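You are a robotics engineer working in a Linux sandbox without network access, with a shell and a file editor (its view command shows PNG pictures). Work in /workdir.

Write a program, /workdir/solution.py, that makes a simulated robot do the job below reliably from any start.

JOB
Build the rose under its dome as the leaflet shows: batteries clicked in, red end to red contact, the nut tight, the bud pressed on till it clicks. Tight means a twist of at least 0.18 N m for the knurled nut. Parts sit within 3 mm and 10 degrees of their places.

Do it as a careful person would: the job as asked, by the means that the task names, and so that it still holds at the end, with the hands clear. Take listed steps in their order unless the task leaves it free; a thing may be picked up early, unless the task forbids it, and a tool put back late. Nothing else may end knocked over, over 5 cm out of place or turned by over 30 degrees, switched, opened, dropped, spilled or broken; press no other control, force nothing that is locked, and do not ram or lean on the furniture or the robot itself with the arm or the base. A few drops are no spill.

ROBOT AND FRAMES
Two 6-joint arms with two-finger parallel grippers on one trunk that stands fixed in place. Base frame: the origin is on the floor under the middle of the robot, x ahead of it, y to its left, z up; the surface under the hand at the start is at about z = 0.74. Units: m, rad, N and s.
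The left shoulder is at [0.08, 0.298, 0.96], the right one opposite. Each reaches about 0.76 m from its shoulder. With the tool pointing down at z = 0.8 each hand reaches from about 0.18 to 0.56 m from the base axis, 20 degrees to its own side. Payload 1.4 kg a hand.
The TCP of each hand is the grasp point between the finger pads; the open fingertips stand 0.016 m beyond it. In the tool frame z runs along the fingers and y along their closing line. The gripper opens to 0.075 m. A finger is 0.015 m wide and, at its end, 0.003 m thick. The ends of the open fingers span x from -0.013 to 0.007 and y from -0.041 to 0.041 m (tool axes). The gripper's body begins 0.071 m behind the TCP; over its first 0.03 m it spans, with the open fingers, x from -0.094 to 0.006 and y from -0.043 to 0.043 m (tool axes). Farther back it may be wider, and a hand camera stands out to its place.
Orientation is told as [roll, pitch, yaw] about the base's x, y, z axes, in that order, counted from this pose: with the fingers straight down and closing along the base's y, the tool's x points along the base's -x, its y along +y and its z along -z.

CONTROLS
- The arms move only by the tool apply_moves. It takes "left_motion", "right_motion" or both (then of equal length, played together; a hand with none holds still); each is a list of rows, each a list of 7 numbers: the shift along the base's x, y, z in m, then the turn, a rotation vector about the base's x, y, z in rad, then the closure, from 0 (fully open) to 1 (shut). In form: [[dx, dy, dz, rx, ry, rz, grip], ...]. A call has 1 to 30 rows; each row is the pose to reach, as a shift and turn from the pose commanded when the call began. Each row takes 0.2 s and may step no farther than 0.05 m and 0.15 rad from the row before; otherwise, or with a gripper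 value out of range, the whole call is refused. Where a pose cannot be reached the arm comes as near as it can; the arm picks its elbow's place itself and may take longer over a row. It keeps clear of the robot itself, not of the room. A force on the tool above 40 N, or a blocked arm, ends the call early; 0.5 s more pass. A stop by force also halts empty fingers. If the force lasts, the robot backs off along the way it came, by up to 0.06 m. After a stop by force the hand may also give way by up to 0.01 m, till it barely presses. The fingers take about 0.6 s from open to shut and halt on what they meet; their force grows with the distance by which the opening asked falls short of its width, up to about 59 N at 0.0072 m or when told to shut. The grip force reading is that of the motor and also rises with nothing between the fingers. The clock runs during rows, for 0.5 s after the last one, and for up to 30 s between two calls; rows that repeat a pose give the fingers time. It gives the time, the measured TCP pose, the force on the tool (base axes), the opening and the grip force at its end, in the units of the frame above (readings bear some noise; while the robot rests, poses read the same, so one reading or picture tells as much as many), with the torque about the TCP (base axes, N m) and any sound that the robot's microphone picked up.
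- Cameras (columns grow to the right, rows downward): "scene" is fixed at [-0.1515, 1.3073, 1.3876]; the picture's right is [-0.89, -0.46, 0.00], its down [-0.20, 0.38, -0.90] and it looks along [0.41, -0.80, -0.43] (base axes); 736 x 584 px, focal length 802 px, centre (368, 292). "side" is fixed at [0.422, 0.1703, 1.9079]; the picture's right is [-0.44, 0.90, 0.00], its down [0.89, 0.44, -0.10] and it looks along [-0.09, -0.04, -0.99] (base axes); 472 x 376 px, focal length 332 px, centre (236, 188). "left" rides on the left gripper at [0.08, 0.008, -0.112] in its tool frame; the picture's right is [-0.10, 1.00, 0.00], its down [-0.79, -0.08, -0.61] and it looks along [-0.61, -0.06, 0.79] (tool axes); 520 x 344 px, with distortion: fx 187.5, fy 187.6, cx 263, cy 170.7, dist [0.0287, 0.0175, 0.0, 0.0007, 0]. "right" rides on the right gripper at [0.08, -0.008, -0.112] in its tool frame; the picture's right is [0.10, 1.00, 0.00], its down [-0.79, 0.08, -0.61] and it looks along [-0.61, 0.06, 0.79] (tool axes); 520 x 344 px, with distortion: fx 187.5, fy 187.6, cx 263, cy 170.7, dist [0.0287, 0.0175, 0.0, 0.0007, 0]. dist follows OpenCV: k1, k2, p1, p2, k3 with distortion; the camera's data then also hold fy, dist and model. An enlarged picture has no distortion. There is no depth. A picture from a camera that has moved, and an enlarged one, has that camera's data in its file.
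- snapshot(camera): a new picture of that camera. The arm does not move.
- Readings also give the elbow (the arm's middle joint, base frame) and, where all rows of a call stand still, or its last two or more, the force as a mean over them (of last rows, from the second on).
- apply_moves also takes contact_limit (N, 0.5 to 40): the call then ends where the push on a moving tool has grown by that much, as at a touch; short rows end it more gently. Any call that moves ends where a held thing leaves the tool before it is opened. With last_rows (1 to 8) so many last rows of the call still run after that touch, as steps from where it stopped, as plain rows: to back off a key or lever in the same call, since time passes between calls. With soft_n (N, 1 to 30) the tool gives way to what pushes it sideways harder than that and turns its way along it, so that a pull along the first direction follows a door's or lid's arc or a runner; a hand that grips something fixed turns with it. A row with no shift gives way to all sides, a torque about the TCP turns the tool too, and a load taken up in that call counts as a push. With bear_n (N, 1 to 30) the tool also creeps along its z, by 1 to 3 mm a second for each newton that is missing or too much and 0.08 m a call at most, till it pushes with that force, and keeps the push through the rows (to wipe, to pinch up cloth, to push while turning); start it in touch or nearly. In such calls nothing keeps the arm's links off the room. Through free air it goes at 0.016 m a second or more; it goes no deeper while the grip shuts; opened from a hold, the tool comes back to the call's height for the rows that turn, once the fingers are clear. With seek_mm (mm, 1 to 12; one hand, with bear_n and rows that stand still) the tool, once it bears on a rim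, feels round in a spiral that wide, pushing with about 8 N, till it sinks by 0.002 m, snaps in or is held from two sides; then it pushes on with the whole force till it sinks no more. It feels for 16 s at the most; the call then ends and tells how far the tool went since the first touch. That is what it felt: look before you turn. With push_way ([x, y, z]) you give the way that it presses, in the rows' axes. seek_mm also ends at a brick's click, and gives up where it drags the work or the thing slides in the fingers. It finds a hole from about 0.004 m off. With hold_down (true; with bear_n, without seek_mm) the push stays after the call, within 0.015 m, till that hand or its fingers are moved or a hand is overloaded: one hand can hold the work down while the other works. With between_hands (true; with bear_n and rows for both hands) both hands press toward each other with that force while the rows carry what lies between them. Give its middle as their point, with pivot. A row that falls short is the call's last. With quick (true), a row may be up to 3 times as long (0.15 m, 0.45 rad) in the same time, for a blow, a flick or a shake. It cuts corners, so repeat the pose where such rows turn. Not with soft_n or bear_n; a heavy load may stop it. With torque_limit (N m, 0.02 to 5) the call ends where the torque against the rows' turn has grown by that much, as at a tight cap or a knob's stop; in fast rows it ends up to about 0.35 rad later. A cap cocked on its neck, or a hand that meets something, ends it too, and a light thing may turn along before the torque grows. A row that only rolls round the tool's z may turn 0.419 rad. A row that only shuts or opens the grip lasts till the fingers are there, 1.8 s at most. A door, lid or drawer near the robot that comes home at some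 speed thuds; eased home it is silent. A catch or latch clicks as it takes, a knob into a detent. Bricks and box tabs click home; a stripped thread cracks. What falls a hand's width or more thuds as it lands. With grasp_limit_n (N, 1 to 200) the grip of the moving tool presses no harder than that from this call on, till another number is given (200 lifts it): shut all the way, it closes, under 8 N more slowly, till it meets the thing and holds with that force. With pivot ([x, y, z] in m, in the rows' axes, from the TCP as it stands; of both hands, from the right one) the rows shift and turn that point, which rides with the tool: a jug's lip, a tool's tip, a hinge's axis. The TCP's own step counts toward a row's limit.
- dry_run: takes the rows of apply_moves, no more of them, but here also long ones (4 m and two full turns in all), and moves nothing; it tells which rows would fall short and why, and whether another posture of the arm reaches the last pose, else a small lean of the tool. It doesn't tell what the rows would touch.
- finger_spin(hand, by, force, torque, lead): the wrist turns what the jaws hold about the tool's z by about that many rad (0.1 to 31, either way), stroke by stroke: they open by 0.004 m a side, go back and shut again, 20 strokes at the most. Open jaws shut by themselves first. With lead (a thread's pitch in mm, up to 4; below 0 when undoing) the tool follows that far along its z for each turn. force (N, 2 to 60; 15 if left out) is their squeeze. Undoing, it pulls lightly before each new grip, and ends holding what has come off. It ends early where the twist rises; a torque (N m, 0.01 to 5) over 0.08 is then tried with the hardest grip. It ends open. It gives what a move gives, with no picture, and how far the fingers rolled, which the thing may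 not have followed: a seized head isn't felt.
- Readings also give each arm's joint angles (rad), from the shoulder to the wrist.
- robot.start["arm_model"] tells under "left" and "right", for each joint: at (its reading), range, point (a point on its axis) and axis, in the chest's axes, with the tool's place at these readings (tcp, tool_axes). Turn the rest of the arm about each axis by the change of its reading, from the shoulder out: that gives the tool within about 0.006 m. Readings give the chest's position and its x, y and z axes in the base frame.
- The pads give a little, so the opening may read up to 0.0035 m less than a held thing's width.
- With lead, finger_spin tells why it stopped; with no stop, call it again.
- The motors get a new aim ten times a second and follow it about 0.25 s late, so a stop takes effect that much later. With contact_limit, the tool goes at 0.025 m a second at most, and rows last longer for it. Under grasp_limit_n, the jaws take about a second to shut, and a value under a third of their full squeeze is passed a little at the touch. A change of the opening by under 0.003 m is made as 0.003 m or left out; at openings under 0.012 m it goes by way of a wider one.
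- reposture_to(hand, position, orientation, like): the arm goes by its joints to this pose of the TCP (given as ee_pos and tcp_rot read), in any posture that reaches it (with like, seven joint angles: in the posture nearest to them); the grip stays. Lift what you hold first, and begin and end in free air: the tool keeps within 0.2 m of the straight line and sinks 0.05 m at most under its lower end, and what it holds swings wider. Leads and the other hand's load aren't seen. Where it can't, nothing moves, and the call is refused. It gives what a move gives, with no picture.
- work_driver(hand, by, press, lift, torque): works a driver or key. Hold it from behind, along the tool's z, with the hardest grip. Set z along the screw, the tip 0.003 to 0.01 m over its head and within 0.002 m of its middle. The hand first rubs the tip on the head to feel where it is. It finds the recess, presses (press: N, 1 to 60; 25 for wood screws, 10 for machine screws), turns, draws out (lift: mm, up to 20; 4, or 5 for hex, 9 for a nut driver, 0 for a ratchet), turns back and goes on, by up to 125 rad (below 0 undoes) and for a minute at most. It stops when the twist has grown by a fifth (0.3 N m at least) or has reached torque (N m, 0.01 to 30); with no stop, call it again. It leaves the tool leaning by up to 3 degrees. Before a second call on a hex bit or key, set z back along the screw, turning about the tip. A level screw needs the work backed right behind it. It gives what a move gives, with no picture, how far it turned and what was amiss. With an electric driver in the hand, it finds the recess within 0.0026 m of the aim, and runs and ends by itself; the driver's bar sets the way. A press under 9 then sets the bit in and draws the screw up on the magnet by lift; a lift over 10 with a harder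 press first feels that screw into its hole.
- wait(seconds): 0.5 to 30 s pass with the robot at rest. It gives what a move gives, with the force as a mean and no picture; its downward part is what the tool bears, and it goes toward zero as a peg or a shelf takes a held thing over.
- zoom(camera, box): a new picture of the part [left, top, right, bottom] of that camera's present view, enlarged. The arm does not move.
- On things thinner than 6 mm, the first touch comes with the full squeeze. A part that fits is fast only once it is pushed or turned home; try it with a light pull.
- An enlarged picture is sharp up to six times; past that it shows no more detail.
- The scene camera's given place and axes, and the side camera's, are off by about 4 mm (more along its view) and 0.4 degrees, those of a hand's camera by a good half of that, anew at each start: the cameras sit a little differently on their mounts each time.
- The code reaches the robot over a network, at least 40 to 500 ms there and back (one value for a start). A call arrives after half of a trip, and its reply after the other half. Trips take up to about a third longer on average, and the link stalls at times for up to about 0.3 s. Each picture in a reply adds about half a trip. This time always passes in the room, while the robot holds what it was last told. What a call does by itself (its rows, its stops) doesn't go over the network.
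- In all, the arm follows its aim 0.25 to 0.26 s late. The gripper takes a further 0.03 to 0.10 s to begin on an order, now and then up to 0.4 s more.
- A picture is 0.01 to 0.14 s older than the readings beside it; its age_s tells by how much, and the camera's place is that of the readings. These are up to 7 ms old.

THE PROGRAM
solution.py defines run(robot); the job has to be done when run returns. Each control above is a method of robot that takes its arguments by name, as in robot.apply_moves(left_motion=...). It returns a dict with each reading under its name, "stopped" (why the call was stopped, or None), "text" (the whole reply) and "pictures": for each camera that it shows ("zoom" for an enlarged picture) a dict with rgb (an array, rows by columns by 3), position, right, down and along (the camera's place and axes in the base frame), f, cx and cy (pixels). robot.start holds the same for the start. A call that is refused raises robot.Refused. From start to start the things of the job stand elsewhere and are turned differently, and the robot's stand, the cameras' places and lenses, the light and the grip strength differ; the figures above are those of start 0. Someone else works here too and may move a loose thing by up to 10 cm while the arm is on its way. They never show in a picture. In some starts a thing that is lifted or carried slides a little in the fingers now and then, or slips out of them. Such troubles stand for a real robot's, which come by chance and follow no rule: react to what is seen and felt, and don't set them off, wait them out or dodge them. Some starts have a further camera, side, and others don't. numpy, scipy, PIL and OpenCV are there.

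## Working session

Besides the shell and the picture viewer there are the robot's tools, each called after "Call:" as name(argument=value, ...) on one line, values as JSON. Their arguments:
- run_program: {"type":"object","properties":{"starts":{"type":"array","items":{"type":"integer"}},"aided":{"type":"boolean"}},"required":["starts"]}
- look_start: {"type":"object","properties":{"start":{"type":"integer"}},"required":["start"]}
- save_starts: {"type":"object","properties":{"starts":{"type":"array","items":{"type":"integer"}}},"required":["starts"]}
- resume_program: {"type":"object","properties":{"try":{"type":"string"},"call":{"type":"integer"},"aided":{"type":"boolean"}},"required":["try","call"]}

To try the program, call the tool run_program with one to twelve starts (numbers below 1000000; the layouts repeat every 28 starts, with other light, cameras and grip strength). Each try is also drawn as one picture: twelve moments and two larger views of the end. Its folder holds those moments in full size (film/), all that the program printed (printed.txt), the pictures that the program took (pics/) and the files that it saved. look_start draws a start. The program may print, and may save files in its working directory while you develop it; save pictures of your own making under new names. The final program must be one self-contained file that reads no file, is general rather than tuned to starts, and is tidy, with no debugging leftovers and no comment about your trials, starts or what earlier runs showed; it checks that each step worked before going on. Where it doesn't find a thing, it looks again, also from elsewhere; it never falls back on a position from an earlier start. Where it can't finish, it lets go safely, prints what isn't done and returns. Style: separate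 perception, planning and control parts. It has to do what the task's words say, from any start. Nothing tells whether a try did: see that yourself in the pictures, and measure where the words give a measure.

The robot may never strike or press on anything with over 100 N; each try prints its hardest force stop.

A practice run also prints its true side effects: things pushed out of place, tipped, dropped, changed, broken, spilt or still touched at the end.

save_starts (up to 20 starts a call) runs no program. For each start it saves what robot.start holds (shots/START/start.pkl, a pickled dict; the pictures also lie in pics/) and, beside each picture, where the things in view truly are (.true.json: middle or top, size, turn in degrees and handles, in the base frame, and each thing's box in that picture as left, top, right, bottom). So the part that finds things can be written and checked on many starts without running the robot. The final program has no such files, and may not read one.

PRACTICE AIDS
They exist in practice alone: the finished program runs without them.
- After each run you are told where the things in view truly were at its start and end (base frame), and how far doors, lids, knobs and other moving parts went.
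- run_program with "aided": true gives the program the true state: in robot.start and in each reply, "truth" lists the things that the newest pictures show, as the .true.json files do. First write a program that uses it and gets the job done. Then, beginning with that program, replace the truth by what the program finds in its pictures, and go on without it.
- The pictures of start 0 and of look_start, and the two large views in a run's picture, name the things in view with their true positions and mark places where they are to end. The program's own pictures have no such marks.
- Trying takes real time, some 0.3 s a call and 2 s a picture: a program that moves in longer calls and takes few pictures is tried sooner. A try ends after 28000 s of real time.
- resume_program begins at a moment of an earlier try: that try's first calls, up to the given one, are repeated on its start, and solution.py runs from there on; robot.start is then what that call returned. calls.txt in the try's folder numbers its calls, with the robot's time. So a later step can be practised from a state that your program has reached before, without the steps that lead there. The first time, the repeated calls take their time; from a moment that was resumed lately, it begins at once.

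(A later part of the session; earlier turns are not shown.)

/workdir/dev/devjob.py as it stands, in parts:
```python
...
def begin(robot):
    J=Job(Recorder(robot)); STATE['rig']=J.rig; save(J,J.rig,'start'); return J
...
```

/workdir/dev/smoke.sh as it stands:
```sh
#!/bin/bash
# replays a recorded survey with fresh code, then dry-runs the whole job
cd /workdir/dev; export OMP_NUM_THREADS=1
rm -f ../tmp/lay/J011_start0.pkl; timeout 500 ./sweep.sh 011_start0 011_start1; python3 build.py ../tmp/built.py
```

```bash
cd /workdir; cat src/job.py
```

```text
import collections
import numpy as np
from geometry import *
from kinematics import *
from shapes import *
from calibration import *
from control import *
from cameras import *
from leaflet import *
from planner import *
from survey import *
from sight import *
from skills import *
from fitter import *
from screwing import *
from scout import *

# ----------------------------------------------------------------------------
# The leaflet's steps in turn, each checked and tried again if need be.
# ----------------------------------------------------------------------------
TRIES, MOST_SECONDS = 20, 3600
PLUMB = 2.2 * MM


class Job:
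    def __init__(self, robot):
        calibration = Calibration()
        self.rig, self.models = Rig(robot, calibration.arms), calibration.arms
        cameras = Cameras(self.rig, calibration)
        self.bench = first_look(self.rig, cameras)
        self.sight = Sight(self.rig, cameras, self.bench)
        self.hands = Hands(self.rig, self.sight, self.bench)
        self.scout = Scout(self.hands)
        self.fitted, self.done, self.strays = {}, set(), []

    def planner(self, thing, step):
        return Planner(self.models, self.bench, thing, step)

    def on_base(self, thing):
        return np.linalg.norm((thing.middle - self.bench.of(BASE)[0].middle)[:2]) < 0.07

    def fell_home(self, step, thing):
        """Whether a part that was lost over the base is seen in or just off its seat; it is then booked as it lies."""
        if thing.kind is not step.kind or step.name in self.fitted or not self.bench.of(BASE) or not self.on_base(thing):
            return False
        base, lost = self.bench.of(BASE)[0], thing.pose
        seats, views = step.seat @ thing.kind.turns, self.scout.views_of_base()
        thing.place = seats[turn_angles(base.pose @ seats, lost).argmin()]
        thing.put_on(self.bench.of(step.target)[0], base.pose @ thing.place)
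        self.fitted[step.name] = thing
        look, seated = self.inspect(step, views)
        seen = look.agreement(thing) > LIKELY
        if not seated:
            self.unfit(step.name, thing.holder.pose @ look.links[thing].pose if seen else lost)
        self.bench.things += [thing] * seen
        return seen

    def take_stock(self, step):
        """Finds again whatever has been moved or lost, and what is needed for a step."""
        self.strays += [thing for thing in self.scout.moved_things() if thing not in self.strays]
        while self.strays:
            thing = self.strays.pop()
            if thing in self.bench.things and thing.holder is None:
                self.scout.search(thing.kind, thing, lambda: self.fell_home(step, thing))
        for needed in (BASE, step.kind):
            if self.bench.lacks(needed) and not self.scout.search(needed):
                raise Trouble(f"the {needed.name} is not to be found")

    def hems_in(self, other, thing, step):
        """Whether a part could be picked up if another one beside it were gone."""
        if other is thing or np.linalg.norm(other.middle - thing.middle) > other.kind.mesh.radius + 0.17:
            return False
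        planner = Planner(self.models, self.bench.without(other), thing, step)
        return bool(planner.pick(thing.pose) or planner.make_do(thing.pose))

    def make_room(self, things, step):
        """The planner of a part that hems in one of these, and its move; or None."""
        for kind, later in {later.kind: later for later in self.steps_left()}.items():
            for other in self.bench.loose(kind):
                if any(self.hems_in(other, thing, step) for thing in things):
                    planner = self.planner(other, later)
                    if move := planner.pick(other.pose):
                        return planner, move
        return None

    def plan_pick(self, step):
        """The planner of the handiest part for a step, and its move. One that lies amiss on the base comes first.

        Proper grasps go before good makeshifts, those before making room, and that before poor ones;
        a way that has failed twice goes last.
        """
        things = self.bench.loose(step.kind)
        planners = [self.planner(thing, step) for thing in list(filter(self.on_base, things)) or things]
        ways = [Planner.pick, Planner.make_do, Planner.drag, Planner.snatch]
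        for rank in range(len(ways)):
            plans = [(planner, move) for planner in planners
                     if (move := ways[(rank + len(planner.thing.failures) // 2) % len(ways)](planner, planner.thing.pose))]
            if plans:
                return min(plans, key=lambda plan: plan[1].cost + len(plan[0].thing.failures))
            if rank == 1 and (plan := self.make_room(things, step)):
                return plan
        raise Missing(things[0], "cannot be picked up")

    def pick_up(self, step):
        for _ in range(6):
            planner, move = self.plan_pick(step)
            thing, spin = planner.thing, inverse(planner.thing.pose) @ move.part
            note("PLAN", step.name, move.hand, "%.1f" % move.cost, lean_of(move.tool) / DEG + 1, "w", move.grasp.width, "makeshift" * (move.grasp not in planner.grasps), move.shift)  # dev
            thing.failures += (move.tool,)
            look = self.hands.approach(thing, move)
            confirmed = planner.confirm(move, thing.pose @ spin)
            if confirmed and move.shift is None:
                return self.hands.pick(thing, confirmed, look, max(LIFT, step.entry * self.on_base(thing)))
            if confirmed:
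                self.hands.drag(thing, confirmed, look, move.shift)
        raise Trouble(f"there is no room for the fingers at the {step.kind.name}")

    def fetch(self, step):
        """Gets a part into a hand that can seat it; gives the part and that hand's move."""
        for _ in range(7):
            if not any(map(self.hands.load, HANDS)):
                self.pick_up(step)
            thing = next(filter(None, map(self.hands.load, HANDS)))
            planner, hand, held = self.planner(thing, step), thing.holder.hand, self.hands.held(thing)
            firm = thing.kind in (PETAL, LEAF) or self.hands.grasp in planner.grasps
            if thing.kind is not step.kind:
                self.put_away(step)
            elif (move := planner.seat(hand, held)) and not planner.outdone(move):
                note("seat", "%.1f" % move.cost, np.arccos(-move.tool[2, 2]) / DEG + 1, move.release)  # dev
                return thing, move
            elif firm and (move := planner.handover(hand, held)):
                self.hands.hand_over(thing, move)
            elif move := planner.stage(hand, held):
                note("stage", move.part[:3, 3])  # dev
                self.hands.set_down(thing, move)
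                if len(thing.stages) > 1 and (meant := planner.seat(hand, self.hands.grasp)):
                    thing.misfits += ((hand, meant.tool),)
            elif move := planner.turn_over(hand, held):
                note("turn over")  # dev
                self.hands.hand_over(thing, move)
            else:
                self.put_away(step)
        raise Trouble(f"no hand can seat the {step.name}")

    def inspect(self, step, views):
        """Looks for a part in and above its seat; gives the look, and whether it has the part in the seat."""
        thing = self.fitted[step.name]
        seat = inverse(thing.holder.place) @ thing.place
        higher = [shifted(seat, height * UP) for height in np.arange(6 * MM, step.mouth + 6 * MM, 6 * MM)]
        doubts = {**neighbour_doubts(self.bench, thing.holder, thing.middle), thing: loose(thing.kind, 2.5 * MM, 4 * DEG)}
        look = self.sight.locate(views, thing, doubts, higher)
        found = look.links[thing].pose
        miss = apply(found, thing.kind.mesh.middle) - apply(seat, thing.kind.mesh.middle)
        note("raw", miss)  # dev
        miss[2] -= np.clip(miss[2], 0, 0 if thing.clicked else step.leeway)
        near = np.linalg.norm(miss[:2]) < step.tolerance and abs(miss[2]) < 3.5 * MM
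        lean = turn_angles(found, seat) if thing.kind.symmetry in (1, 4) else np.arccos(min(1, found[:3, 2] @ seat[:3, 2]))
        note("CHECK", look, thing, thing.holder, miss, "%.0f" % (lean / DEG))  # dev
        return look, look.agreement(thing) > LIKELY and near and lean < 10 * DEG

    def unfit(self, name, transform):
        """Counts a part as loose again."""
        thing = self.fitted.pop(name)
        thing.put_on(None, transform)
        thing.clicked = False
        self.done.discard(name)
        return thing

    def audit(self, views):
        """Strikes off the parts that these views show to be gone from their seats."""
        for name, thing in reversed(list(self.fitted.items())):
            look = self.sight.examine(views, built_doubts(thing))
            share, count = look.fit.agreement(look.links[thing])
            note("audit", name, "%.2f" % share, count)  # dev
            if share < 0.25 and count > 150 and not any(other.holder is thing for other in self.fitted.values()):
                self.strays.append(self.unfit(name, thing.pose))

    def check(self, step, hand):
        """Makes sure that a part that was let go is in its seat; one that is seen nowhere else is taken to be."""
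        thing = self.fitted[step.name]
        marks, points = marks_on(thing), box(thing.middle, thing.kind.mesh.radius + 0.01)
        look, seated = self.inspect(step, self.sight.pictures(hand, marks, points, 2))
        if not seated:
            views = self.scout.views_round(marks, box(thing.middle, thing.kind.mesh.radius + 0.03), 2)
            look, seated = self.inspect(step, views)
        if seated:
            look.adopt()
        elif look.misplaced(thing):
            raise Missing(self.bench.of(BASE)[0])
        elif look.agreement(thing) > LIKELY:
            self.unfit(step.name, thing.holder.pose @ look.links[thing].pose)
        else:
            self.audit(views)
            if step.name in self.fitted and self.scout.lies_elsewhere(thing):
                self.bench.things.remove(self.unfit(step.name, thing.pose))
        if step.name not in self.fitted:
            raise Trouble("it is not in its seat")

    def recover(self, step):
        """Gets the hands clear after trouble, and finds out whether they still hold anything."""
        for hand in HANDS:
            thing, arm = self.hands.load(hand), self.rig.arms[hand]
            gripping = arm.closure == 1 and arm.width > EMPTY
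            if gripping and not thing:
                self.rig.open_to(hand, arm.width + 12 * MM)
            if gripping or thing:
                self.hands.rise(hand, 0.04)
            self.rig.regain(hand)
            if thing and not self.hands.check_hold(thing):
                self.put_away(step)
                raise Missing(thing)

    def put_away(self, step):
        for thing in filter(None, map(self.hands.load, HANDS)):
            move = self.planner(thing, step).put_away(thing.holder.hand, self.hands.held(thing), thing.pose)
            if move:
                self.hands.set_down(thing, move)

    def click_in(self, step):
        thing = self.fitted[step.name]
        move = self.planner(thing, step).press()
        if not move:
            raise Trouble("no hand can press it home")
        note("poke", move.hand, "%.1f" % move.cost, np.arccos(-move.tool[2, 2]) / DEG + 1)  # dev
        press_home(self.hands, thing, move)
        self.check(step, move.hand)
        if not thing.clicked:
            raise Trouble("it does not click")

    def straighten(self, step):
        bud = self.fitted[step.name]
        for _ in range(2):
            note("lean", out_of_plumb(bud, self.bench.of(BASE)[0]))  # dev
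            leans = np.linalg.norm(out_of_plumb(bud, self.bench.of(BASE)[0])) > PLUMB
            if leans and (move := self.planner(bud, step).press()):
                set_plumb(self.hands, bud, move)
                self.check(step, move.hand)

    def carry_out(self, step):
        hand = HANDS[0]
        if step.name not in self.fitted:
            thing, move = self.fetch(step)
            hand = move.hand
            (Covering if step.kind is DOME else Insertion)(self.hands, thing, step, self.bench.of(step.target)[0], move).run()
            self.fitted[step.name] = thing
        self.check(step, hand)
        if step.kind is NUT and not Screwing(self.hands, self.fitted[step.name], self.bench.of(BASE)[0]).run():
            self.unfit(step.name, self.fitted[step.name].pose @ pose(2 * NUT.mesh.middle) @ at(pitch=180))
            raise Trouble("it finds no thread, so it is taken to lie upside down")
        if step.clicks and not self.fitted[step.name].clicked:
            self.click_in(step)
        self.done.add(step.name)
        self.rig.clicked = False
        if step.kind is BUD:
            self.straighten(step)

    def steps_left(self):
        return [step for step in STEPS if step.name not in self.done]

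    def next_step(self):
        steps = self.steps_left()
        alike = [step for step in steps if step.kind is steps[0].kind]
        begun = [step for step in alike if step.name in self.fitted]
        if begun:
            return begun[0]
        if steps[0].kind in IN_ANY_ORDER and self.bench.of(BASE):
            return hardest_first(self.models, self.bench, alike)[0]
        return steps[0]

    def stand_down(self, step):
        """Sets down what is held and takes the hands clear."""
        for action in (lambda: self.put_away(step), *[lambda hand=hand: self.hands.park(hand) for hand in HANDS]):
            try:
                action()
            except Exception as trouble:
                print(trouble)

    def run(self):
        failures, step, troubled = collections.Counter(), None, False
        while self.steps_left() and max(failures.values(), default=0) < TRIES and self.rig.time < MOST_SECONDS:
            try:
                if troubled:
                    self.recover(step)
                step = self.next_step()
                self.take_stock(step)
                self.carry_out(step)
                troubled = False
                checkpoint(self, step)  # dev
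            except Exception as trouble:
                print(f"{step.name}: {trouble}")
                isinstance(trouble, Trouble) or print(__import__("traceback").format_exc())  # dev
                note("TROUBLE", str(trouble))  # dev
                self.strays += [trouble.thing] if isinstance(trouble, Missing) else []
                failures[step.name] += 1
                troubled = True
        self.stand_down(step)
        left = [step.name for step in self.steps_left()]
        print("Not done: " + ", ".join(left) if left else "The rose stands under its dome.")


def checkpoint(job, step):  # dev
    pass  # dev


def run(robot):
    try:
        job = Job(robot)
    except Exception as trouble:
        print(f"Nothing is done, as the bench could not be surveyed: {trouble}")
    else:
        job.run()
```

```bash
cd /workdir; cat src/fitter.py
```

```text
from contextlib import suppress
import numpy as np
from scipy.special import expit
from geometry import *
from shapes import *
from control import *
from planner import *
from sight import *
from skills import *

# ----------------------------------------------------------------------------
# Putting a held part in its seat.
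# ----------------------------------------------------------------------------
SNAP_FORCES = (16, 21)


class Groping:
    """Where a hole may lie against where it was seen, given the places at which the part did not go in."""

    SPOTS = np.stack(np.meshgrid(*[np.linspace(-4, 4, 25)] * 2, [0]), -1).reshape(-1, 3) * MM

    def __init__(self, play, doubt):
        self.finds = lambda offsets: expit((play - np.linalg.norm(offsets, axis=-1)) / (0.25 * MM))
        self.chances = (1 + (self.SPOTS ** 2).sum(1) / doubt ** 2) ** -2.5

    def failed(self, offset):
        self.chances *= 1 - 0.85 * self.finds(self.SPOTS - offset * (1, 1, 0))

    def best(self):
        return self.SPOTS[(self.finds(self.SPOTS[:, None] - self.SPOTS) @ self.chances).argmax()]


def snap(rig, hand, goal, most_give):
    """Presses down at the goal until a click is heard, harder if need be and if the arm is stiff enough."""
    arm = rig.arms[hand]
    for force in SNAP_FORCES:
        if not rig.clicked and arm.model.give(arm.joints, force * UP) < most_give:
            with suppress(Trouble):
                pressed = rig.press(hand, goal(), -force * UP)
                note("snap", force, pressed[:3, 3], rig.clicked, arm.model.give(arm.joints, force * UP))  # dev


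def lay_hand_on(hands, thing, move):
    """Sets the shut fingertips on a part that lies on its seat, or shuts them round its top; gives the pose aimed at."""
    rig, sight, hand, arm, planned = hands.rig, hands.sight, move.hand, hands.arms[move.hand], thing.top
    hands.reach(hand, arm.eased(shifted(move.tool, 0.025 * UP)), move.opening)
    hands.watch(hand, marks_on(thing))
    views = sight.pictures(hand, marks_on(thing), box(thing.top, thing.kind.mesh.radius + 0.015), 2)
    look = sight.anchor(views, {**neighbour_doubts(hands.bench, thing.holder, thing.middle), thing: loose(thing.kind, MM, 2 * DEG)})
    note("before press", look, thing)  # dev
    if look.agreement(thing) < POSSIBLE:
        raise Trouble(f"the {thing.kind.name} is not seen on its seat")
    goal = look.adopt().correction(arm) @ shifted(move.tool, thing.top - planned)
    rig.glide(hand, shifted(goal, 7 * MM * UP))
    rig.trim(hand, shifted(goal, 7 * MM * UP), FINGERTIP * UP, 1.2 * MM)
    rig.glide(hand, shifted(goal, -MM * UP))
    note("on top", difference(arm.pose, goal))  # dev
    if move.opening:
        rig.shut(hand)
        note("shut", arm.width, difference(arm.pose, goal))  # dev
    return goal


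def press_home(hands, thing, move):
    goal, arm = lay_hand_on(hands, thing, move), hands.arms[move.hand]
    snap(hands.rig, move.hand, lambda: shifted(goal, min(0, arm.pose[2, 3] - goal[2, 3]) * UP), 1.6 * MOST_GIVE)
    thing.clicked = hands.rig.clicked
    if thing.clicked:
        thing.local = inverse(thing.holder.place) @ thing.place
    hands.let_go(move.hand, thing, move.opening)


def out_of_plumb(bud, base):
    return (bud.middle - base.middle) * (1, 1, 0)


def set_plumb(hands, bud, move):
    """Takes the flower by its bud and brings it over the middle of the base, since the stem has play in its hole."""
    aimed, arm = lay_hand_on(hands, bud, move), hands.arms[move.hand]
    squeezed = aimed[:3, 1] * (difference(arm.pose, aimed)[:3] @ aimed[:3, 1])
    goal = shifted(arm.pose, -squeezed - out_of_plumb(bud, hands.bench.of(BASE)[0]))
    start = arm.pose  # dev
    hands.rig.trim(move.hand, goal, FINGERTIP * UP, 0.8 * MM)
    note("plumb", difference(goal, start), difference(arm.pose, goal))  # dev
    hands.let_go(move.hand, bud, move.opening)


class Insertion:
    """One try at seating the part that a hand holds; offsets count from the seat, in the axes of what takes it."""

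    def __init__(self, hands, thing, step, target, move):
        self.hands, self.rig, self.sight = hands, hands.rig, hands.sight
        self.thing, self.step, self.target, self.move = thing, step, target, move
        self.arm, self.hand = thing.holder, move.hand
        self.base = hands.bench.of(BASE)[0]
        self.seat = inverse(self.base.pose @ target.place) @ move.part
        self.socket, self.aside, self.witnesses = target.pose, np.zeros(3), 2
        points = apply(move.part, thing.kind.mesh.points)
        self.foot = apply(inverse(move.part), points[points[:, 2] < points[:, 2].min() + MM].mean(0))

    @property
    def tip(self):
        return apply(self.thing.local, self.foot)

    @property
    def offset(self):
        """Where the part's foot is against its seat."""
        return apply(inverse(self.socket) @ self.arm.pose, self.tip) - apply(self.seat, self.foot)

    def at_height(self, height):
        """The tool's pose with the part's foot so high over the seat; the part stays upright though its socket leans."""
        part = self.socket @ shifted(self.seat, self.aside + height * UP)
        foot = pose(apply(part, self.foot))
        upright = foot @ pose(matrix=rotation(np.cross(self.socket[:3, 2], UP))) @ inverse(foot) @ part
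        return self.arm.eased(upright @ inverse(self.thing.local), self.tip)

    def pictures(self, seat):
        marks = marks_on(self.thing, 0.025)
        points = np.vstack([box(marks.mean(0), 0.03), marks, box(seat, 0.01)])
        return self.sight.pictures(self.hand, marks, points, self.witnesses)

    def call_witness(self):
        """Brings the other hand's camera to a side from which the part's foot is not yet seen."""
        marks = marks_on(self.thing, 0.025)
        cameras = self.hand, self.sight.witnesses(self.hand, marks)[0][0]
        self.hands.post(OTHER[self.hand], marks, [self.sight.eye(camera) for camera in cameras])
        self.witnesses = 3

    def aim(self):
        """Looks at the part over its seat."""
        seat = apply(self.target.pose @ self.seat, self.foot)
        doubts = {**neighbour_doubts(self.hands.bench, self.target, seat), self.thing: loose(self.thing.kind, 1.5 * MM, 3 * DEG)}
        look = self.sight.locate(self.pictures(seat), self.thing, doubts, swung(self.thing))
        note("aim", look, self.thing, self.target, "all %.2f" % look.agreement(*list(doubts)[:-1]))  # dev
        if look.agreement(self.thing) < POSSIBLE:
            raise Trouble(f"the {self.thing.kind.name} is not seen in the fingers")
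        if look.misplaced(self.thing):
            raise Missing(self.base)
        look.adopt()
        self.socket = look.correction(self.arm) @ self.target.pose

    def hover(self):
        over = self.step.sighting
        self.rig.glide(self.hand, self.at_height(over))
        self.hands.watch(self.hand, marks_on(self.thing, 0.025))
        for _ in range(3):
            self.aim()
            note("hover", self.offset)  # dev
            if np.linalg.norm(self.offset[:2]) < 3 * MM and turn_angles(self.arm.pose, self.at_height(over)) < 4 * DEG:
                return
            self.rig.glide(self.hand, self.at_height(over))

    def enter(self):
        """Lowers the part until it is in the mouth."""
        step, groping = self.step, Groping(self.step.play, 1.5 * MM * (1 + len(self.thing.misfits)))
        for attempt in range(10):
            self.aside = groping.best()
            over = self.at_height(step.mouth + 3 * MM)
            self.rig.glide(self.hand, over)
            self.rig.trim(self.hand, over, self.tip, max(0.8 * step.play, MM))
            start = self.offset
            self.rig.glide(self.hand, self.at_height(step.inside - 4 * MM), speed=0.06)
            note("lowered", self.aside, start, self.offset, step.mouth)  # dev
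            if self.offset[2] > step.inside:
                self.rig.press(self.hand, self.arm.pose, -5 * UP)
                note("pushed", self.offset, self.rig.clicked)  # dev
            if self.offset[2] < step.inside:
                self.aside = self.offset * (1, 1, 0)
                return
            groping.failed((start + self.aside) / 2)
            self.rig.glide(self.hand, self.at_height(step.sighting))
            if attempt == 1:
                self.call_witness()
            self.aim()
        self.thing.misfits += ((self.hand, self.arm.pose),)
        raise Trouble(f"the {step.name} does not go in")

    def lower(self):
        self.rig.glide(self.hand, self.at_height(self.move.release - 2 * MM), speed=0.15)
        note("down", self.offset, self.move.release)  # dev
        if self.offset[2] > self.move.release + 2.5 * MM:
            self.rig.press(self.hand, self.arm.pose, -5 * UP)
            note("pushed", self.offset)  # dev

    def release(self):
        """Lets the part go; it stays as high as it is if its step has leeway for that."""
        self.thing.place, self.thing.clicked = self.target.place @ self.seat, self.step.clicks and self.rig.clicked
        height = 0 if self.thing.clicked else np.clip(self.offset[2], 0, self.step.leeway)
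        self.thing.put_on(self.target, self.target.pose @ shifted(self.seat, height * UP))
        self.hands.let_go(self.hand, self.thing, self.move.opening)

    def run(self):
        self.hands.reach(self.hand, self.at_height(self.step.entry))
        self.rig.clicked = False
        try:
            self.hover()
            self.enter()
            if self.step.clicks and self.move.release < 3 * MM:
                snap(self.rig, self.hand, lambda: self.at_height(self.offset[2]), MOST_GIVE)
            elif self.thing.kind is not NUT:
                self.lower()
        except Trouble:
            self.rig.glide(self.hand, self.at_height(self.step.entry))
            raise
        self.release()


class Covering(Insertion):
    """The dome hangs far below the fingers, must pass the rose, and is not centred by its groove."""

    def pictures(self, seat):
        marks = marks_on(self.thing)
        return self.sight.pictures(self.hand, marks, np.vstack([marks, box(seat, 0.08)[[0, 1, 3, 4]]]), 3)

    def steer(self, height):
        """Moves the dome to a height and makes up for its miss in the moves to come; tells how far aside it is."""
        self.rig.glide(self.hand, self.at_height(height), speed=0.15)
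        miss = self.offset - height * UP
        note("steer", height, self.aside, miss)  # dev
        self.aside -= 0.6 * np.clip(miss, -4 * MM, 4 * MM)
        return np.linalg.norm(miss[:2])

    def hover(self):
        self.hands.post(OTHER[self.hand], marks_on(self.base) + 0.06 * UP, [self.sight.eye("scene")])
        self.aim()
        for height in (self.step.entry - 8 * MM, 0.11, 0.07, 0.025):
            for _ in range(3):
                if self.steer(height) < 4.5 * MM:
                    break
        self.aim()

    def let_down(self, within):
        """Lets the dome down in short stages; tells whether it is then seen to hang so near the middle of its groove."""
        height, last = 15 * MM, 2 * MM
        for _ in range(10):
            aside = self.steer(height)
            if height < self.step.mouth and self.offset[2] > height + 2.8 * MM:
                return False
            if height == last and aside < within:
                self.aim()
                note("hangs", self.offset)  # dev
                if np.linalg.norm(self.offset[:2]) < within + 0.2 * MM and self.offset[2] < self.step.inside:
                    return True
            elif aside < 2.4 * MM:
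                height = max(last, height - 5.5 * MM)
        return False

    def enter(self):
        aside = self.aside
        for within in np.linspace(1.2, 2, 5) * MM:
            self.aside = aside.copy()
            if self.let_down(within):
                return
            self.rig.glide(self.hand, self.at_height(15 * MM), speed=0.15)
            self.aim()
        raise Trouble("the dome does not go into its groove")

    def lower(self):
        pass
```

```bash
cd /workdir; time dev/smoke.sh 2>&1 | tail -20; cat dev/devjob.py; cat dev/t24.py
```

```text
011_start0 69s robot 543s
011_start1 33s robot 583s
twice: {}
unused: []
undefined: set()
lines 4153 longest 132
"""dev: notes with overlays, checkpoints"""
from draw import *
import job
from job import *
STATE={'rig':None,'n':0,'dir':'.'}
os.makedirs('looks',exist_ok=True) if os.getcwd().startswith('/workdir/runs') else None
def fmt(x):
    if isinstance(x,np.ndarray) and x.shape==(6,): return dfmt(x)
    if isinstance(x,np.ndarray): return str((x*1e3).round(1))
    if isinstance(x,(float,np.floating)): return '%.1f'%(x*1e3) if abs(x)<.3 else '%.1f'%x
    return str(x)
def dfmt(d): return '[%.1f %.1f %.1f %.0fdeg]'%(*d[:3]*1e3,np.linalg.norm(d[3:])/DEG)
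def show(look,title):
    ims=[]
    for v in {s[0]:0 for s in look.fit.sightings}:
        out=[o for o in look.fit.outlines if o.view is v]; k=480/v.size[0]
        im=cv2.resize(v.rgb[:,:,::-1],None,fx=k,fy=k,interpolation=cv2.INTER_AREA); im=(255*(im/255.)**0.7).astype(np.uint8)
        for o in out:
            for p,m in zip(v.pixels(apply(o.placement(),o.points))[::2],o.matched[::2]): cv2.circle(im,tuple(np.round(((p+.5)*k-.5)*8).astype(int)),5,(255,255,0) if m>.5 else (255,0,255),-1,cv2.LINE_AA,3)
        im=np.ascontiguousarray(im[::-1,::-1] if v.camera in HANDS else im[30:-30]); cv2.putText(im,title,(3,14),0,.45,(0,0,0),3); cv2.putText(im,title,(3,14),0,.45,(255,255,255),1); ims.append(im)
    for i,im in enumerate(ims): cv2.imwrite(f"{STATE['dir']}/looks/{STATE['rig'].robot.n:04d}_{STATE['n']:03d}_{i}.jpg",im)
    STATE['n']+=1
def note(*words):
    rig=STATE['rig']; out=[]; look=None
    if rig is None: return
    for w in words:
        if isinstance(w,Look): look=w
        elif isinstance(w,Thing) and look: L=look.links[w]; out.append(f'{w.kind.name} {look.agreement(w):.2f} d{dfmt(difference(L.pose@pose(w.kind.mesh.middle),L.expected@pose(w.kind.mesh.middle)))}')
        else: out.append(fmt(w))
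    if look: out.append('/'.join(v.camera[:2] for v in {s[0]:0 for s in look.fit.sightings}))
    if look: show(look,f'{rig.robot.n} '+' '.join(o.split(' d[')[0] for o in out))
    line=f"[{rig.robot.n}] "+' '.join(out)
    with open(STATE['dir']+'/notes.txt','a') as f: f.write(' '.join(line.split())+'\n')
def save(obj,rig,name):
    robot=rig.robot; rig.robot=None; pickle.dump(obj,open(f"{STATE['dir']}/ck_{robot.n:04d}_{name}.pkl",'wb')); rig.robot=robot
def checkpoint(J,step):
    note('=====',step.name,'t=%.0f'%getattr(J.rig.robot,'t',0)); save(J,J.rig,step.name.replace(' ',''))
import bench as B
Rig.clicked=False; Rig.time=0.
B.print=lambda *a:note(*[str(x) for x in a]) if STATE['rig'] else None
for m in list(sys.modules.values()):
    if '/workdir/src' in str(getattr(m,'__file__','')): m.note=note; m.checkpoint=checkpoint
def restore(run,call): return pickle.load(open(glob.glob(f'{path_of(run)}/ck_{call:04d}_*')[0],'rb'))
def begin(robot):
    J=Job(Recorder(robot)); STATE['rig']=J.rig; save(J,J.rig,'start'); return J
def resume(robot,run,call):
    J=restore(run,call); J.rig.robot=Recorder(robot,call); STATE['rig']=J.rig; return J
def offline():
    os.makedirs('/workdir/tmp/off/looks',exist_ok=True); STATE['dir']='/workdir/tmp/off'; open('/workdir/tmp/off/notes.txt','w')
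    for f in glob.glob('/workdir/tmp/off/looks/*')+glob.glob('/workdir/tmp/off/ck*'): os.remove(f)
def again(run,call):
    """offline: the state at a checkpoint, with the recorded replies to come"""
    J=restore(run,call); J.rig.robot=Replay(run,call); STATE['rig']=J.rig; offline(); return J
def lenient():
    """replay that passes over reposture calls which were not recorded, and skips recorded ones"""
    def regain(s,hand):
        r=s.robot
        if r.i+1<len(r.log) and r.log[r.i+1][1]=='reposture_to': s.call('reposture_to'); s.read([hand])
        s.arms[hand].command_known=True
    Rig.regain=regain
def ck(run,name): return int(sorted(glob.glob(path_of(run)+f'/ck_*{name}*'))[0].split('ck_')[1][:4])
def inject(J,kinds,seed=0,late=False):
    """lets the part of each of these kinds fall once, somewhere on its way to the seat"""
    rng=np.random.default_rng(seed); kinds=list(kinds); plain=Rig.follow
    def follow(s,paths,speed=1.0,opening=None):
        hand=next(iter(paths)); load=J.hands.load(hand); arm=s.arms[hand]
        if load and load.kind in kinds and speed==1.0 and len(paths)==1:
            rows=arm.commands(arm.paced(paths[hand],speed))
            if len(rows)>=8:
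                kinds.remove(load.kind); k=min(int(len(rows)*rng.uniform(.7 if late else .05,.95)),len(rows)-3); w=arm.width
                if k>24: s.play({hand:rows[:k-10]}); rows=rows[k-10:]; k=10
                rows=arm.within_limits(rows[:k+3]); R=[[*map(float,difference(r,arm.command)),1.0 if i<len(rows)-3 else float(max(0,1-(w+.02)/FULL_OPENING))] for i,r in enumerate(rows)]
                s.call('apply_moves',**{hand+'_motion':R}); arm.command=rows[-1]; s.read([hand]); s.shut(hand)
                note('DROP',load.kind.name,load.middle,s.reply.get('heard')); print('drop',load.kind.name,load.middle.round(3))
                raise Trouble('dropped')
        plain(s,paths,speed,opening)
    Rig.follow=follow
def persist(J):
    """goes on after a step has been given up"""
    while J.steps_left():
        J.run()
        if J.steps_left():
            step=J.next_step()
            if step.kind in (STEM,CALYX,LEAF): break
            J.done.add(step.name)
def tip_bud(J,seed):
    """the first press on the bud pushes it aside instead"""
    import fitter
    plain=fitter.snap; left=[1]
    def snap(rig,hand,goal,most):
        if left and J.next_step().kind is BUD:
            if most<=MOST_GIVE: return
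            left.pop(); a=seed*2.4; arm=rig.arms[hand]; rig.open_to(hand,.019)
            rig.glide(hand,shifted(arm.pose,[.009*np.cos(a),.009*np.sin(a),0]),speed=.1); note('TIPPED'); print('tipped the bud'); return
        plain(rig,hand,goal,most)
    fitter.snap=snap
def start_number(): return int(os.getcwd().split('start')[-1])
from devjob import *
for f in sorted(glob.glob('/workdir/runs/0[45]*/ck_*_bud.pkl')):
    if int(f.split('/')[3][:3])<43: continue
    try: J=pickle.load(open(f,'rb'))
    except Exception as e: print(f,e); continue
    b=J.bench.of(BASE)[0]; out=[]
    for n in ('stem','calyx','small ring','bud'):
        t=J.fitted[n]; out.append(np.round((t.middle-b.pose[:3,3])[:2]*1e3,1))
    print(f.split('/')[3],*out,'%.1f'%np.linalg.norm(out[-1]))
real	1m11.527s
user	1m42.437s
sys	0m1.126s
```

```bash
cd /workdir; cat > solution.py <<'EOF'
import sys; sys.path.insert(0,'/workdir/dev')
from devjob import *
def run(robot):
    job.PLUMB=1.2*MM
    J=begin(robot)
    J.run()
EOF
```

```text
(no output)
```

Call:
run_program(starts=[182,183,184,185,186,188,189,190])

```text
start 182: the program ran to its end; ended at 1048 s after 759 calls; force stops 0; side effects: none; picture: runs/053_start182/film.png
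truly, at the start (base frame, m): dome base middle [0.465, -0.181, 0.767], turned -79.0 degrees; battery cover middle [0.304, -0.483, 0.747], turned -31.0 degrees; rose stem middle [0.486, -0.042, 0.799], turned -91.0 degrees; rose leaf middle [0.352, 0.182, 0.757], turned 158.0 degrees; rose leaf middle [0.314, 0.284, 0.745], turned -100.0 degrees; rose leaf middle [0.296, 0.009, 0.752], turned 96.0 degrees; rose calyx middle [0.292, -0.074, 0.752], turned -64.0 degrees; outer petal middle [0.529, 0.276, 0.744], turned 24.0 degrees; outer petal middle [0.444, 0.114, 0.751], turned 0.0 degrees; outer petal middle [0.586, -0.176, 0.744], turned -39.0 degrees; outer petal middle [0.738, 0.278, 0.744], turned -145.0 degrees; large petal ring middle [0.627, 0.126, 0.76], turned -1.0 degrees; small petal ring middle [0.474, 0.247, 0.754], turned 31.0 degrees; clear dome middle [0.497, -0.411, 0.831], turned 7.0 degrees; battery middle [0.605, -0.299, 0.747], turned 165.0 degrees; battery middle [0.325, -0.233, 0.747], turned -42.0 degrees
truly, at the end (base frame, m): dome base middle [0.465, -0.181, 0.767], turned -80.0 degrees; battery cover middle [0.465, -0.182, 0.777], turned -110.0 degrees; rose stem middle [0.465, -0.181, 0.826], turned -78.0 degrees; rose leaf middle [0.461, -0.16, 0.819], turned 102.0 degrees; rose leaf middle [0.444, -0.185, 0.805], turned -169.0 degrees; rose leaf middle [0.47, -0.202, 0.833], turned -78.0 degrees; rose calyx middle [0.465, -0.181, 0.845], turned 102.0 degrees; outer petal middle [0.493, -0.175, 0.869], turned 12.0 degrees; outer petal middle [0.471, -0.208, 0.869], turned -78.0 degrees; outer petal middle [0.46, -0.153, 0.869], turned 102.0 degrees; outer petal middle [0.438, -0.187, 0.869], turned -168.0 degrees; large petal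 ring middle [0.465, -0.181, 0.875], turned -64.0 degrees; small petal ring middle [0.465, -0.181, 0.882], turned 177.0 degrees; clear dome middle [0.465, -0.181, 0.861], turned -15.0 degrees; battery middle [0.437, -0.187, 0.761], turned -80.0 degrees; battery middle [0.494, -0.176, 0.761], turned -80.0 degrees
left petal: the left arm cannot reach there
The rose stands under its dome.

start 183: the program ran to its end; ended at 1286 s after 770 calls; force stops 0; side effects: none; picture: runs/053_start183/film.png
truly, at the start (base frame, m): dome base middle [0.463, -0.162, 0.767], turned -91.0 degrees; battery cover middle [0.321, -0.466, 0.747], turned 54.0 degrees; rose stem middle [0.48, -0.022, 0.799], turned -104.0 degrees; rose leaf middle [0.403, 0.127, 0.757], turned -109.0 degrees; rose leaf middle [0.273, -0.015, 0.745], turned 101.0 degrees; rose leaf middle [0.405, 0.049, 0.757], turned 98.0 degrees; rose calyx middle [0.281, 0.059, 0.75], turned 3.0 degrees; outer petal middle [0.643, 0.194, 0.744], turned -47.0 degrees; outer petal middle [0.438, 0.298, 0.744], turned 157.0 degrees; outer petal middle [0.379, -0.221, 0.744], turned 161.0 degrees; outer petal middle [0.575, -0.136, 0.744], turned -7.0 degrees; large petal ring middle [0.525, 0.276, 0.76], turned 135.0 degrees; small petal ring middle [0.614, -0.214, 0.757], turned 34.0 degrees; clear dome middle [0.504, -0.423, 0.831], turned 93.0 degrees; battery middle [0.292, -0.134, 0.747], turned 112.0 degrees; battery middle [0.395, -0.27, 0.755], turned 163.0 degrees
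truly, at the end (base frame, m): dome base middle [0.464, -0.162, 0.767], turned -91.0 degrees; battery cover middle [0.463, -0.162, 0.777], turned 128.0 degrees; rose stem middle [0.464, -0.162, 0.826], turned -4.0 degrees; rose leaf middle [0.442, -0.161, 0.805], turned 178.0 degrees; rose leaf middle [0.463, -0.184, 0.833], turned -92.0 degrees; rose leaf middle [0.464, -0.141, 0.819], turned 88.0 degrees; rose calyx middle [0.464, -0.162, 0.845], turned -94.0 degrees; outer petal middle [0.466, -0.134, 0.869], turned 86.0 degrees; outer petal middle [0.491, -0.164, 0.869], turned -4.0 degrees; outer petal middle [0.462, -0.19, 0.869], turned -94.0 degrees; outer petal middle [0.436, -0.16, 0.869], turned 176.0 degrees; large petal ring middle [0.463, -0.162, 0.875], turned 48.0 degrees; small petal ring middle [0.463, -0.162, 0.882], turned 46.0 degrees; clear dome middle [0.464, -0.162, 0.861], turned 117.0 degrees; battery middle [0.493, -0.163, 0.761], turned -92.0 degrees; battery middle [0.435, -0.161, 0.761], turned -92.0 degrees
back petal: the fingers missed the petal
The rose stands under its dome.

start 184: the program ran to its end; ended at 1405 s after 885 calls; force stops 0; side effects: none; picture: runs/053_start184/film.png
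truly, at the start (base frame, m): dome base middle [0.495, -0.213, 0.767], turned -93.0 degrees; battery cover middle [0.441, -0.57, 0.747], turned -16.0 degrees; rose stem middle [0.488, -0.065, 0.799], turned -90.0 degrees; rose leaf middle [0.293, 0.212, 0.745], turned 102.0 degrees; rose leaf middle [0.418, 0.224, 0.745], turned 125.0 degrees; rose leaf middle [0.285, 0.034, 0.75], turned 25.0 degrees; rose calyx middle [0.649, 0.135, 0.75], turned -177.0 degrees; outer petal middle [0.595, 0.01, 0.744], turned 74.0 degrees; outer petal middle [0.59, 0.229, 0.744], turned -5.0 degrees; outer petal middle [0.589, -0.142, 0.744], turned 56.0 degrees; outer petal middle [0.391, -0.25, 0.744], turned 124.0 degrees; large petal ring middle [0.51, 0.09, 0.776], turned 109.0 degrees; small petal ring middle [0.518, 0.229, 0.757], turned -165.0 degrees; clear dome middle [0.666, -0.523, 0.831], turned 173.0 degrees; battery middle [0.495, -0.426, 0.747], turned 106.0 degrees; battery middle [0.274, -0.157, 0.747], turned 94.0 degrees
truly, at the end (base frame, m): dome base middle [0.495, -0.214, 0.767], turned -93.0 degrees; battery cover middle [0.495, -0.214, 0.777], turned 71.0 degrees; rose stem middle [0.495, -0.213, 0.826], turned -94.0 degrees; rose leaf middle [0.496, -0.192, 0.819], turned 87.0 degrees; rose leaf middle [0.474, -0.211, 0.805], turned 175.0 degrees; rose leaf middle [0.494, -0.235, 0.833], turned -93.0 degrees; rose calyx middle [0.495, -0.213, 0.845], turned 86.0 degrees; outer petal middle [0.493, -0.241, 0.869], turned -94.0 degrees; outer petal middle [0.523, -0.214, 0.869], turned -4.0 degrees; outer petal middle [0.467, -0.21, 0.869], turned 176.0 degrees; outer petal middle [0.497, -0.185, 0.869], turned 86.0 degrees; large petal ring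 middle [0.495, -0.213, 0.875], turned 66.0 degrees; small petal ring middle [0.495, -0.213, 0.882], turned 171.0 degrees; clear dome middle [0.494, -0.214, 0.861], turned 179.0 degrees; battery middle [0.524, -0.215, 0.761], turned -93.0 degrees; battery middle [0.466, -0.212, 0.761], turned -94.0 degrees
front leaf: the leaf is not seen in the fingers
front leaf: the leaf is not where it was
bud: something is in the way of the right hand
The rose stands under its dome.

start 185: the program ran to its end; ended at 3623 s after 2607 calls; force stops 0; side effects: rs stem on the floor; rs whorl in on the floor; rs bud on the floor; picture: runs/053_start185/film.png
truly, at the start (base frame, m): dome base middle [0.456, -0.109, 0.767], turned -88.0 degrees; battery cover middle [0.377, -0.409, 0.747], turned -96.0 degrees; rose stem middle [0.475, 0.033, 0.799], turned -91.0 degrees; rose leaf middle [0.416, 0.209, 0.75], turned -131.0 degrees; rose leaf middle [0.288, 0.152, 0.75], turned 13.0 degrees; rose leaf middle [0.315, -0.105, 0.751], turned 155.0 degrees; rose calyx middle [0.271, 0.032, 0.75], turned -128.0 degrees; outer petal middle [0.605, 0.277, 0.744], turned -82.0 degrees; outer petal middle [0.544, 0.307, 0.744], turned 109.0 degrees; outer petal middle [0.366, 0.342, 0.744], turned -22.0 degrees; outer petal middle [0.551, -0.241, 0.744], turned 52.0 degrees; large petal ring middle [0.596, 0.025, 0.76], turned 29.0 degrees; small petal ring middle [0.59, 0.3, 0.757], turned 105.0 degrees; clear dome middle [0.54, -0.445, 0.831], turned 65.0 degrees; battery middle [0.503, -0.233, 0.747], turned -173.0 degrees; battery middle [0.301, -0.034, 0.747], turned -8.0 degrees
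truly, at the end (base frame, m): dome base middle [0.456, -0.109, 0.767], turned -88.0 degrees; battery cover middle [0.456, -0.109, 0.777], turned 120.0 degrees; rose stem middle [-0.167, -0.383, 0.006], turned 3.0 degrees; rose leaf middle [0.315, -0.054, 0.745], turned 16.0 degrees; rose leaf middle [0.421, -0.088, 0.778], turned -158.0 degrees; rose leaf middle [0.43, -0.125, 0.779], turned -83.0 degrees; rose calyx middle [0.477, -0.257, 0.75], turned -159.0 degrees; outer petal middle [0.424, -0.2, 0.744], turned -23.0 degrees; outer petal middle [0.427, -0.227, 0.749], turned -96.0 degrees; outer petal middle [0.527, -0.285, 0.748], turned 101.0 degrees; outer petal middle [0.43, -0.408, 0.748], turned -64.0 degrees; large petal ring middle [0.445, -0.304, 0.76], turned 44.0 degrees; small petal ring middle [0.156, -0.454, 0.017], turned -163.0 degrees; clear dome middle [0.539, -0.445, 0.831], turned 64.0 degrees; battery middle [0.485, -0.108, 0.761], turned -88.0 degrees; battery middle [0.427, -0.11, 0.761], turned -89.0 degrees
 it was
bud: it is not in its seat
bud: the fingers missed the bud
bud: something is in the way of the right hand
bud: stopped in row 3 (right hand): the held thing left the tool; the commanded pose is now the measured one
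bud: the bud is not where it was
bud: can't multiply sequence by non-int of type 'numpy.bool'
Traceback (most recent call last):
  File "/workdir/src/job.py", line 285, in run
    self.take_stock(step)
    ~~~~~~~~~~~~~~~^^^^^^
  File "/workdir/src/job.py", line 64, in take_stock
    self.scout.search(thing.kind, thing, lambda: self.fell_home(step, thing))
    ~~~~~~~~~~~~~~~~~^^^^^^^^^^^^^^^^^^^^^^^^^^^^^^^^^^^^^^^^^^^^^^^^^^^^^^^^
  File "/workdir/src/scout.py", line 123, in search
    if self.bench.lacks(kind) and not in_seat():
                                      ~~~~~~~^^
  File "/workdir/src/job.py", line 64, in <lambda>
    self.scout.search(thing.kind, thing, lambda: self.fell_home(step, thing))
                                                 ~~~~~~~~~~~~~~^^^^^^^^^^^^^
  File "/workdir/src/job.py", line 55, in fell_home
    self.bench.things += [thing] * seen
                         ~~~~~~~~^~~~~~
TypeError: can't multiply sequence by non-int of type 'numpy.bool'

bud: the bud is not to be found
bud: the bud is not to be found
bud: the bud is not to be found
bud: the bud is not to be found
bud: the bud is not to be found
bud: it is not in its seat
left leaf: something is in the way of the right hand
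left leaf: stopped in row 7 (right hand): the held thing left the tool; the commanded pose is now the measured one
left leaf: stopped in row 3 (right hand): the held thing left the tool; the commanded pose is now the measured one
left leaf: stopped in row 3 (right hand): the held thing left the tool; the commanded pose is now the measured one
left leaf: the base is not where it was
left leaf: the base is not where it was
left leaf: the base is not where it was
left leaf: the base is not where it was
left leaf: the base is not where it was
left leaf: the base is not where it was
left leaf: the base is not where it was
left leaf: the base is not where it was
left leaf: the base is not where it was
left leaf: the base is not where it was
left leaf: the base is not where it was
left leaf: the base is not where it was
left leaf: the base is not where it was
left leaf: the base is not where it was
left leaf: the base is not where it was
Not done: left leaf, right leaf, calyx, right petal, back petal, left petal, front petal, bud, dome

start 186: the program ran to its end; ended at 1223 s after 803 calls; force stops 0; side effects: none; picture: runs/053_start186/film.png
truly, at the start (base frame, m): dome base middle [0.481, -0.203, 0.767], turned -168.0 degrees; battery cover middle [0.372, -0.523, 0.747], turned -168.0 degrees; rose stem middle [0.488, -0.065, 0.799], turned -90.0 degrees; rose leaf middle [0.362, -0.027, 0.757], turned -161.0 degrees; rose leaf middle [0.275, -0.065, 0.745], turned -32.0 degrees; rose leaf middle [0.393, 0.212, 0.745], turned -177.0 degrees; rose calyx middle [0.316, -0.246, 0.75], turned 90.0 degrees; outer petal middle [0.606, 0.043, 0.744], turned -150.0 degrees; outer petal middle [0.639, 0.167, 0.744], turned 97.0 degrees;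 outer petal middle [0.67, -0.153, 0.744], turned 170.0 degrees; outer petal middle [0.44, -0.01, 0.744], turned -69.0 degrees; large petal ring middle [0.666, 0.151, 0.76], turned -2.0 degrees; small petal ring middle [0.662, 0.04, 0.757], turned 116.0 degrees; clear dome middle [0.542, -0.492, 0.831], turned -179.0 degrees; battery middle [0.566, -0.32, 0.747], turned -173.0 degrees; battery middle [0.482, -0.399, 0.747], turned -163.0 degrees
truly, at the end (base frame, m): dome base middle [0.481, -0.203, 0.767], turned -168.0 degrees; battery cover middle [0.48, -0.203, 0.777], turned -140.0 degrees; rose stem middle [0.481, -0.203, 0.826], turned -78.0 degrees; rose leaf middle [0.477, -0.182, 0.805], turned 101.0 degrees; rose leaf middle [0.502, -0.199, 0.819], turned 12.0 degrees; rose leaf middle [0.46, -0.208, 0.833], turned -168.0 degrees; rose calyx middle [0.481, -0.204, 0.845], turned 11.0 degrees; outer petal middle [0.474, -0.176, 0.869], turned 101.0 degrees; outer petal middle [0.453, -0.208, 0.869], turned -168.0 degrees; outer petal middle [0.486, -0.231, 0.869], turned -78.0 degrees; outer petal middle [0.508, -0.198, 0.869], turned 11.0 degrees; large petal ring middle [0.481, -0.203, 0.875], turned -69.0 degrees; small petal ring middle [0.481, -0.203, 0.882], turned 68.0 degrees; clear dome middle [0.481, -0.204, 0.861], turned -134.0 degrees; battery middle [0.487, -0.232, 0.761], turned -168.0 degrees; battery middle [0.475, -0.175, 0.761], turned -168.0 degrees
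large ring: the large ring is not where it was
The rose stands under its dome.

start 188: the program ran to its end; ended at 1185 s after 757 calls; force stops 0; side effects: none; picture: runs/053_start188/film.png
truly, at the start (base frame, m): dome base middle [0.476, 0.084, 0.767], turned -95.0 degrees; battery cover middle [0.428, -0.226, 0.747], turned 98.0 degrees; rose stem middle [0.497, 0.256, 0.799], turned -96.0 degrees; rose leaf middle [0.573, 0.545, 0.745], turned 12.0 degrees; rose leaf middle [0.391, 0.552, 0.745], turned 91.0 degrees; rose leaf middle [0.423, 0.301, 0.757], turned -68.0 degrees; rose calyx middle [0.27, 0.303, 0.75], turned 16.0 degrees; outer petal middle [0.277, 0.523, 0.744], turned -69.0 degrees; outer petal middle [0.646, 0.468, 0.744], turned -70.0 degrees; outer petal middle [0.539, 0.192, 0.744], turned 20.0 degrees; outer petal middle [0.32, 0.068, 0.744], turned 64.0 degrees; large petal ring middle [0.55, 0.43, 0.776], turned 2.0 degrees; small petal ring middle [0.626, 0.161, 0.757], turned -35.0 degrees; clear dome middle [0.612, -0.199, 0.831], turned 82.0 degrees; battery middle [0.291, 0.204, 0.747], turned -102.0 degrees; battery middle [0.513, -0.054, 0.747], turned -13.0 degrees
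truly, at the end (base frame, m): dome base middle [0.476, 0.083, 0.767], turned -95.0 degrees; battery cover middle [0.475, 0.083, 0.777], turned 47.0 degrees; rose leaf middle [0.476, 0.062, 0.833], turned -91.0 degrees; rose leaf middle [0.476, 0.105, 0.819], turned 89.0 degrees; rose leaf middle [0.455, 0.084, 0.805], turned 178.0 degrees; rose calyx middle [0.476, 0.083, 0.845], turned -96.0 degrees; outer petal middle [0.48, 0.111, 0.869], turned 84.0 degrees; outer petal middle [0.449, 0.085, 0.869], turned 174.0 degrees; outer petal middle [0.474, 0.055, 0.87], turned -96.0 degrees; outer petal middle [0.504, 0.08, 0.869], turned -6.0 degrees; large petal ring middle [0.477, 0.084, 0.875], turned -54.0 degrees; small petal ring middle [0.476, 0.083, 0.882], turned -2.0 degrees; clear dome middle [0.476, 0.082, 0.861], turned 96.0 degrees; battery middle [0.505, 0.081, 0.761], turned -94.0 degrees; battery middle [0.447, 0.086, 0.761], turned -95.0 degrees; knurled nut middle [0.476, 0.083, 0.789], turned 98.0 degrees
right petal: the petal is not where it was
The rose stands under its dome.

start 189: the program ran to its end; ended at 1041 s after 797 calls; force stops 0; side effects: none; picture: runs/053_start189/film.png
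truly, at the start (base frame, m): dome base middle [0.369, -0.202, 0.767], turned 108.0 degrees; battery cover middle [0.321, -0.499, 0.747], turned -93.0 degrees; rose stem middle [0.488, -0.065, 0.799], turned -90.0 degrees; rose leaf middle [0.294, 0.039, 0.75], turned -15.0 degrees; rose leaf middle [0.418, 0.095, 0.75], turned 128.0 degrees; rose leaf middle [0.386, -0.004, 0.757], turned -172.0 degrees; rose calyx middle [0.671, 0.125, 0.75], turned -47.0 degrees; outer petal middle [0.496, 0.199, 0.744], turned 142.0 degrees; outer petal middle [0.608, 0.002, 0.744], turned 46.0 degrees; outer petal middle [0.583, -0.242, 0.744], turned 17.0 degrees; outer petal middle [0.525, -0.256, 0.744], turned 41.0 degrees; large petal ring middle [0.357, 0.245, 0.76], turned 44.0 degrees; small petal ring middle [0.595, -0.132, 0.757], turned -7.0 degrees; clear dome middle [0.574, -0.499, 0.831], turned 25.0 degrees; battery middle [0.502, -0.198, 0.747], turned -104.0 degrees; battery middle [0.431, -0.526, 0.747], turned -171.0 degrees
truly, at the end (base frame, m): dome base middle [0.369, -0.202, 0.767], turned 108.0 degrees; battery cover middle [0.368, -0.203, 0.777], turned -165.0 degrees; rose stem middle [0.369, -0.202, 0.826], turned -73.0 degrees; rose leaf middle [0.39, -0.196, 0.805], turned 17.0 degrees; rose leaf middle [0.362, -0.181, 0.833], turned 110.0 degrees; rose leaf middle [0.375, -0.222, 0.819], turned -73.0 degrees; rose calyx middle [0.37, -0.202, 0.845], turned -70.0 degrees; outer petal middle [0.343, -0.21, 0.869], turned -160.0 degrees; outer petal middle [0.36, -0.176, 0.869], turned 110.0 degrees; outer petal middle [0.38, -0.228, 0.869], turned -70.0 degrees; outer petal middle [0.396, -0.193, 0.869], turned 20.0 degrees; large petal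 ring middle [0.37, -0.202, 0.875], turned 53.0 degrees; small petal ring middle [0.37, -0.201, 0.882], turned 55.0 degrees; clear dome middle [0.367, -0.203, 0.861], turned 51.0 degrees; battery middle [0.396, -0.194, 0.761], turned 107.0 degrees; battery middle [0.341, -0.211, 0.761], turned 107.0 degrees
right leaf: something is in the way of the right hand
right leaf: something is in the way of the right hand
The rose stands under its dome.

start 190: the program ran to its end; ended at 1001 s after 739 calls; force stops 0; side effects: none; picture: runs/053_start190/film.png
truly, at the start (base frame, m): dome base middle [0.418, -0.209, 0.767], turned -93.0 degrees; battery cover middle [0.32, -0.529, 0.747], turned -27.0 degrees; rose stem middle [0.488, -0.065, 0.799], turned -90.0 degrees; rose leaf middle [0.296, 0.099, 0.75], turned 58.0 degrees; rose leaf middle [0.641, 0.09, 0.745], turned 96.0 degrees; rose leaf middle [0.283, -0.037, 0.745], turned -103.0 degrees; rose calyx middle [0.354, 0.218, 0.75], turned -127.0 degrees; outer petal middle [0.446, 0.261, 0.744], turned -75.0 degrees; outer petal middle [0.47, 0.224, 0.744], turned 18.0 degrees; outer petal middle [0.573, -0.087, 0.76], turned 86.0 degrees; outer petal middle [0.52, -0.167, 0.744], turned 13.0 degrees; large petal ring middle [0.662, 0.171, 0.76], turned 170.0 degrees; small petal ring middle [0.284, -0.199, 0.757], turned -20.0 degrees; clear dome middle [0.495, -0.465, 0.831], turned 9.0 degrees; battery middle [0.474, -0.351, 0.747], turned -160.0 degrees; battery middle [0.61, -0.286, 0.747], turned -39.0 degrees
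truly, at the end (base frame, m): dome base middle [0.418, -0.209, 0.767], turned -93.0 degrees; battery cover middle [0.418, -0.209, 0.777], turned -103.0 degrees; rose stem middle [0.418, -0.209, 0.826], turned -92.0 degrees; rose leaf middle [0.419, -0.187, 0.819], turned 88.0 degrees; rose leaf middle [0.417, -0.23, 0.833], turned -92.0 degrees; rose leaf middle [0.396, -0.208, 0.805], turned 177.0 degrees; rose calyx middle [0.418, -0.209, 0.845], turned -92.0 degrees; outer petal middle [0.446, -0.211, 0.869], turned -2.0 degrees; outer petal middle [0.418, -0.237, 0.869], turned -92.0 degrees; outer petal middle [0.419, -0.181, 0.869], turned 88.0 degrees; outer petal middle [0.39, -0.208, 0.869], turned 178.0 degrees; large petal ring middle [0.418, -0.209, 0.875], turned 138.0 degrees; small petal ring middle [0.418, -0.209, 0.882], turned -138.0 degrees; clear dome middle [0.418, -0.208, 0.861], turned 4.0 degrees; battery middle [0.447, -0.21, 0.761], turned -93.0 degrees; battery middle [0.389, -0.207, 0.761], turned -93.0 degrees
The rose stands under its dome.
```

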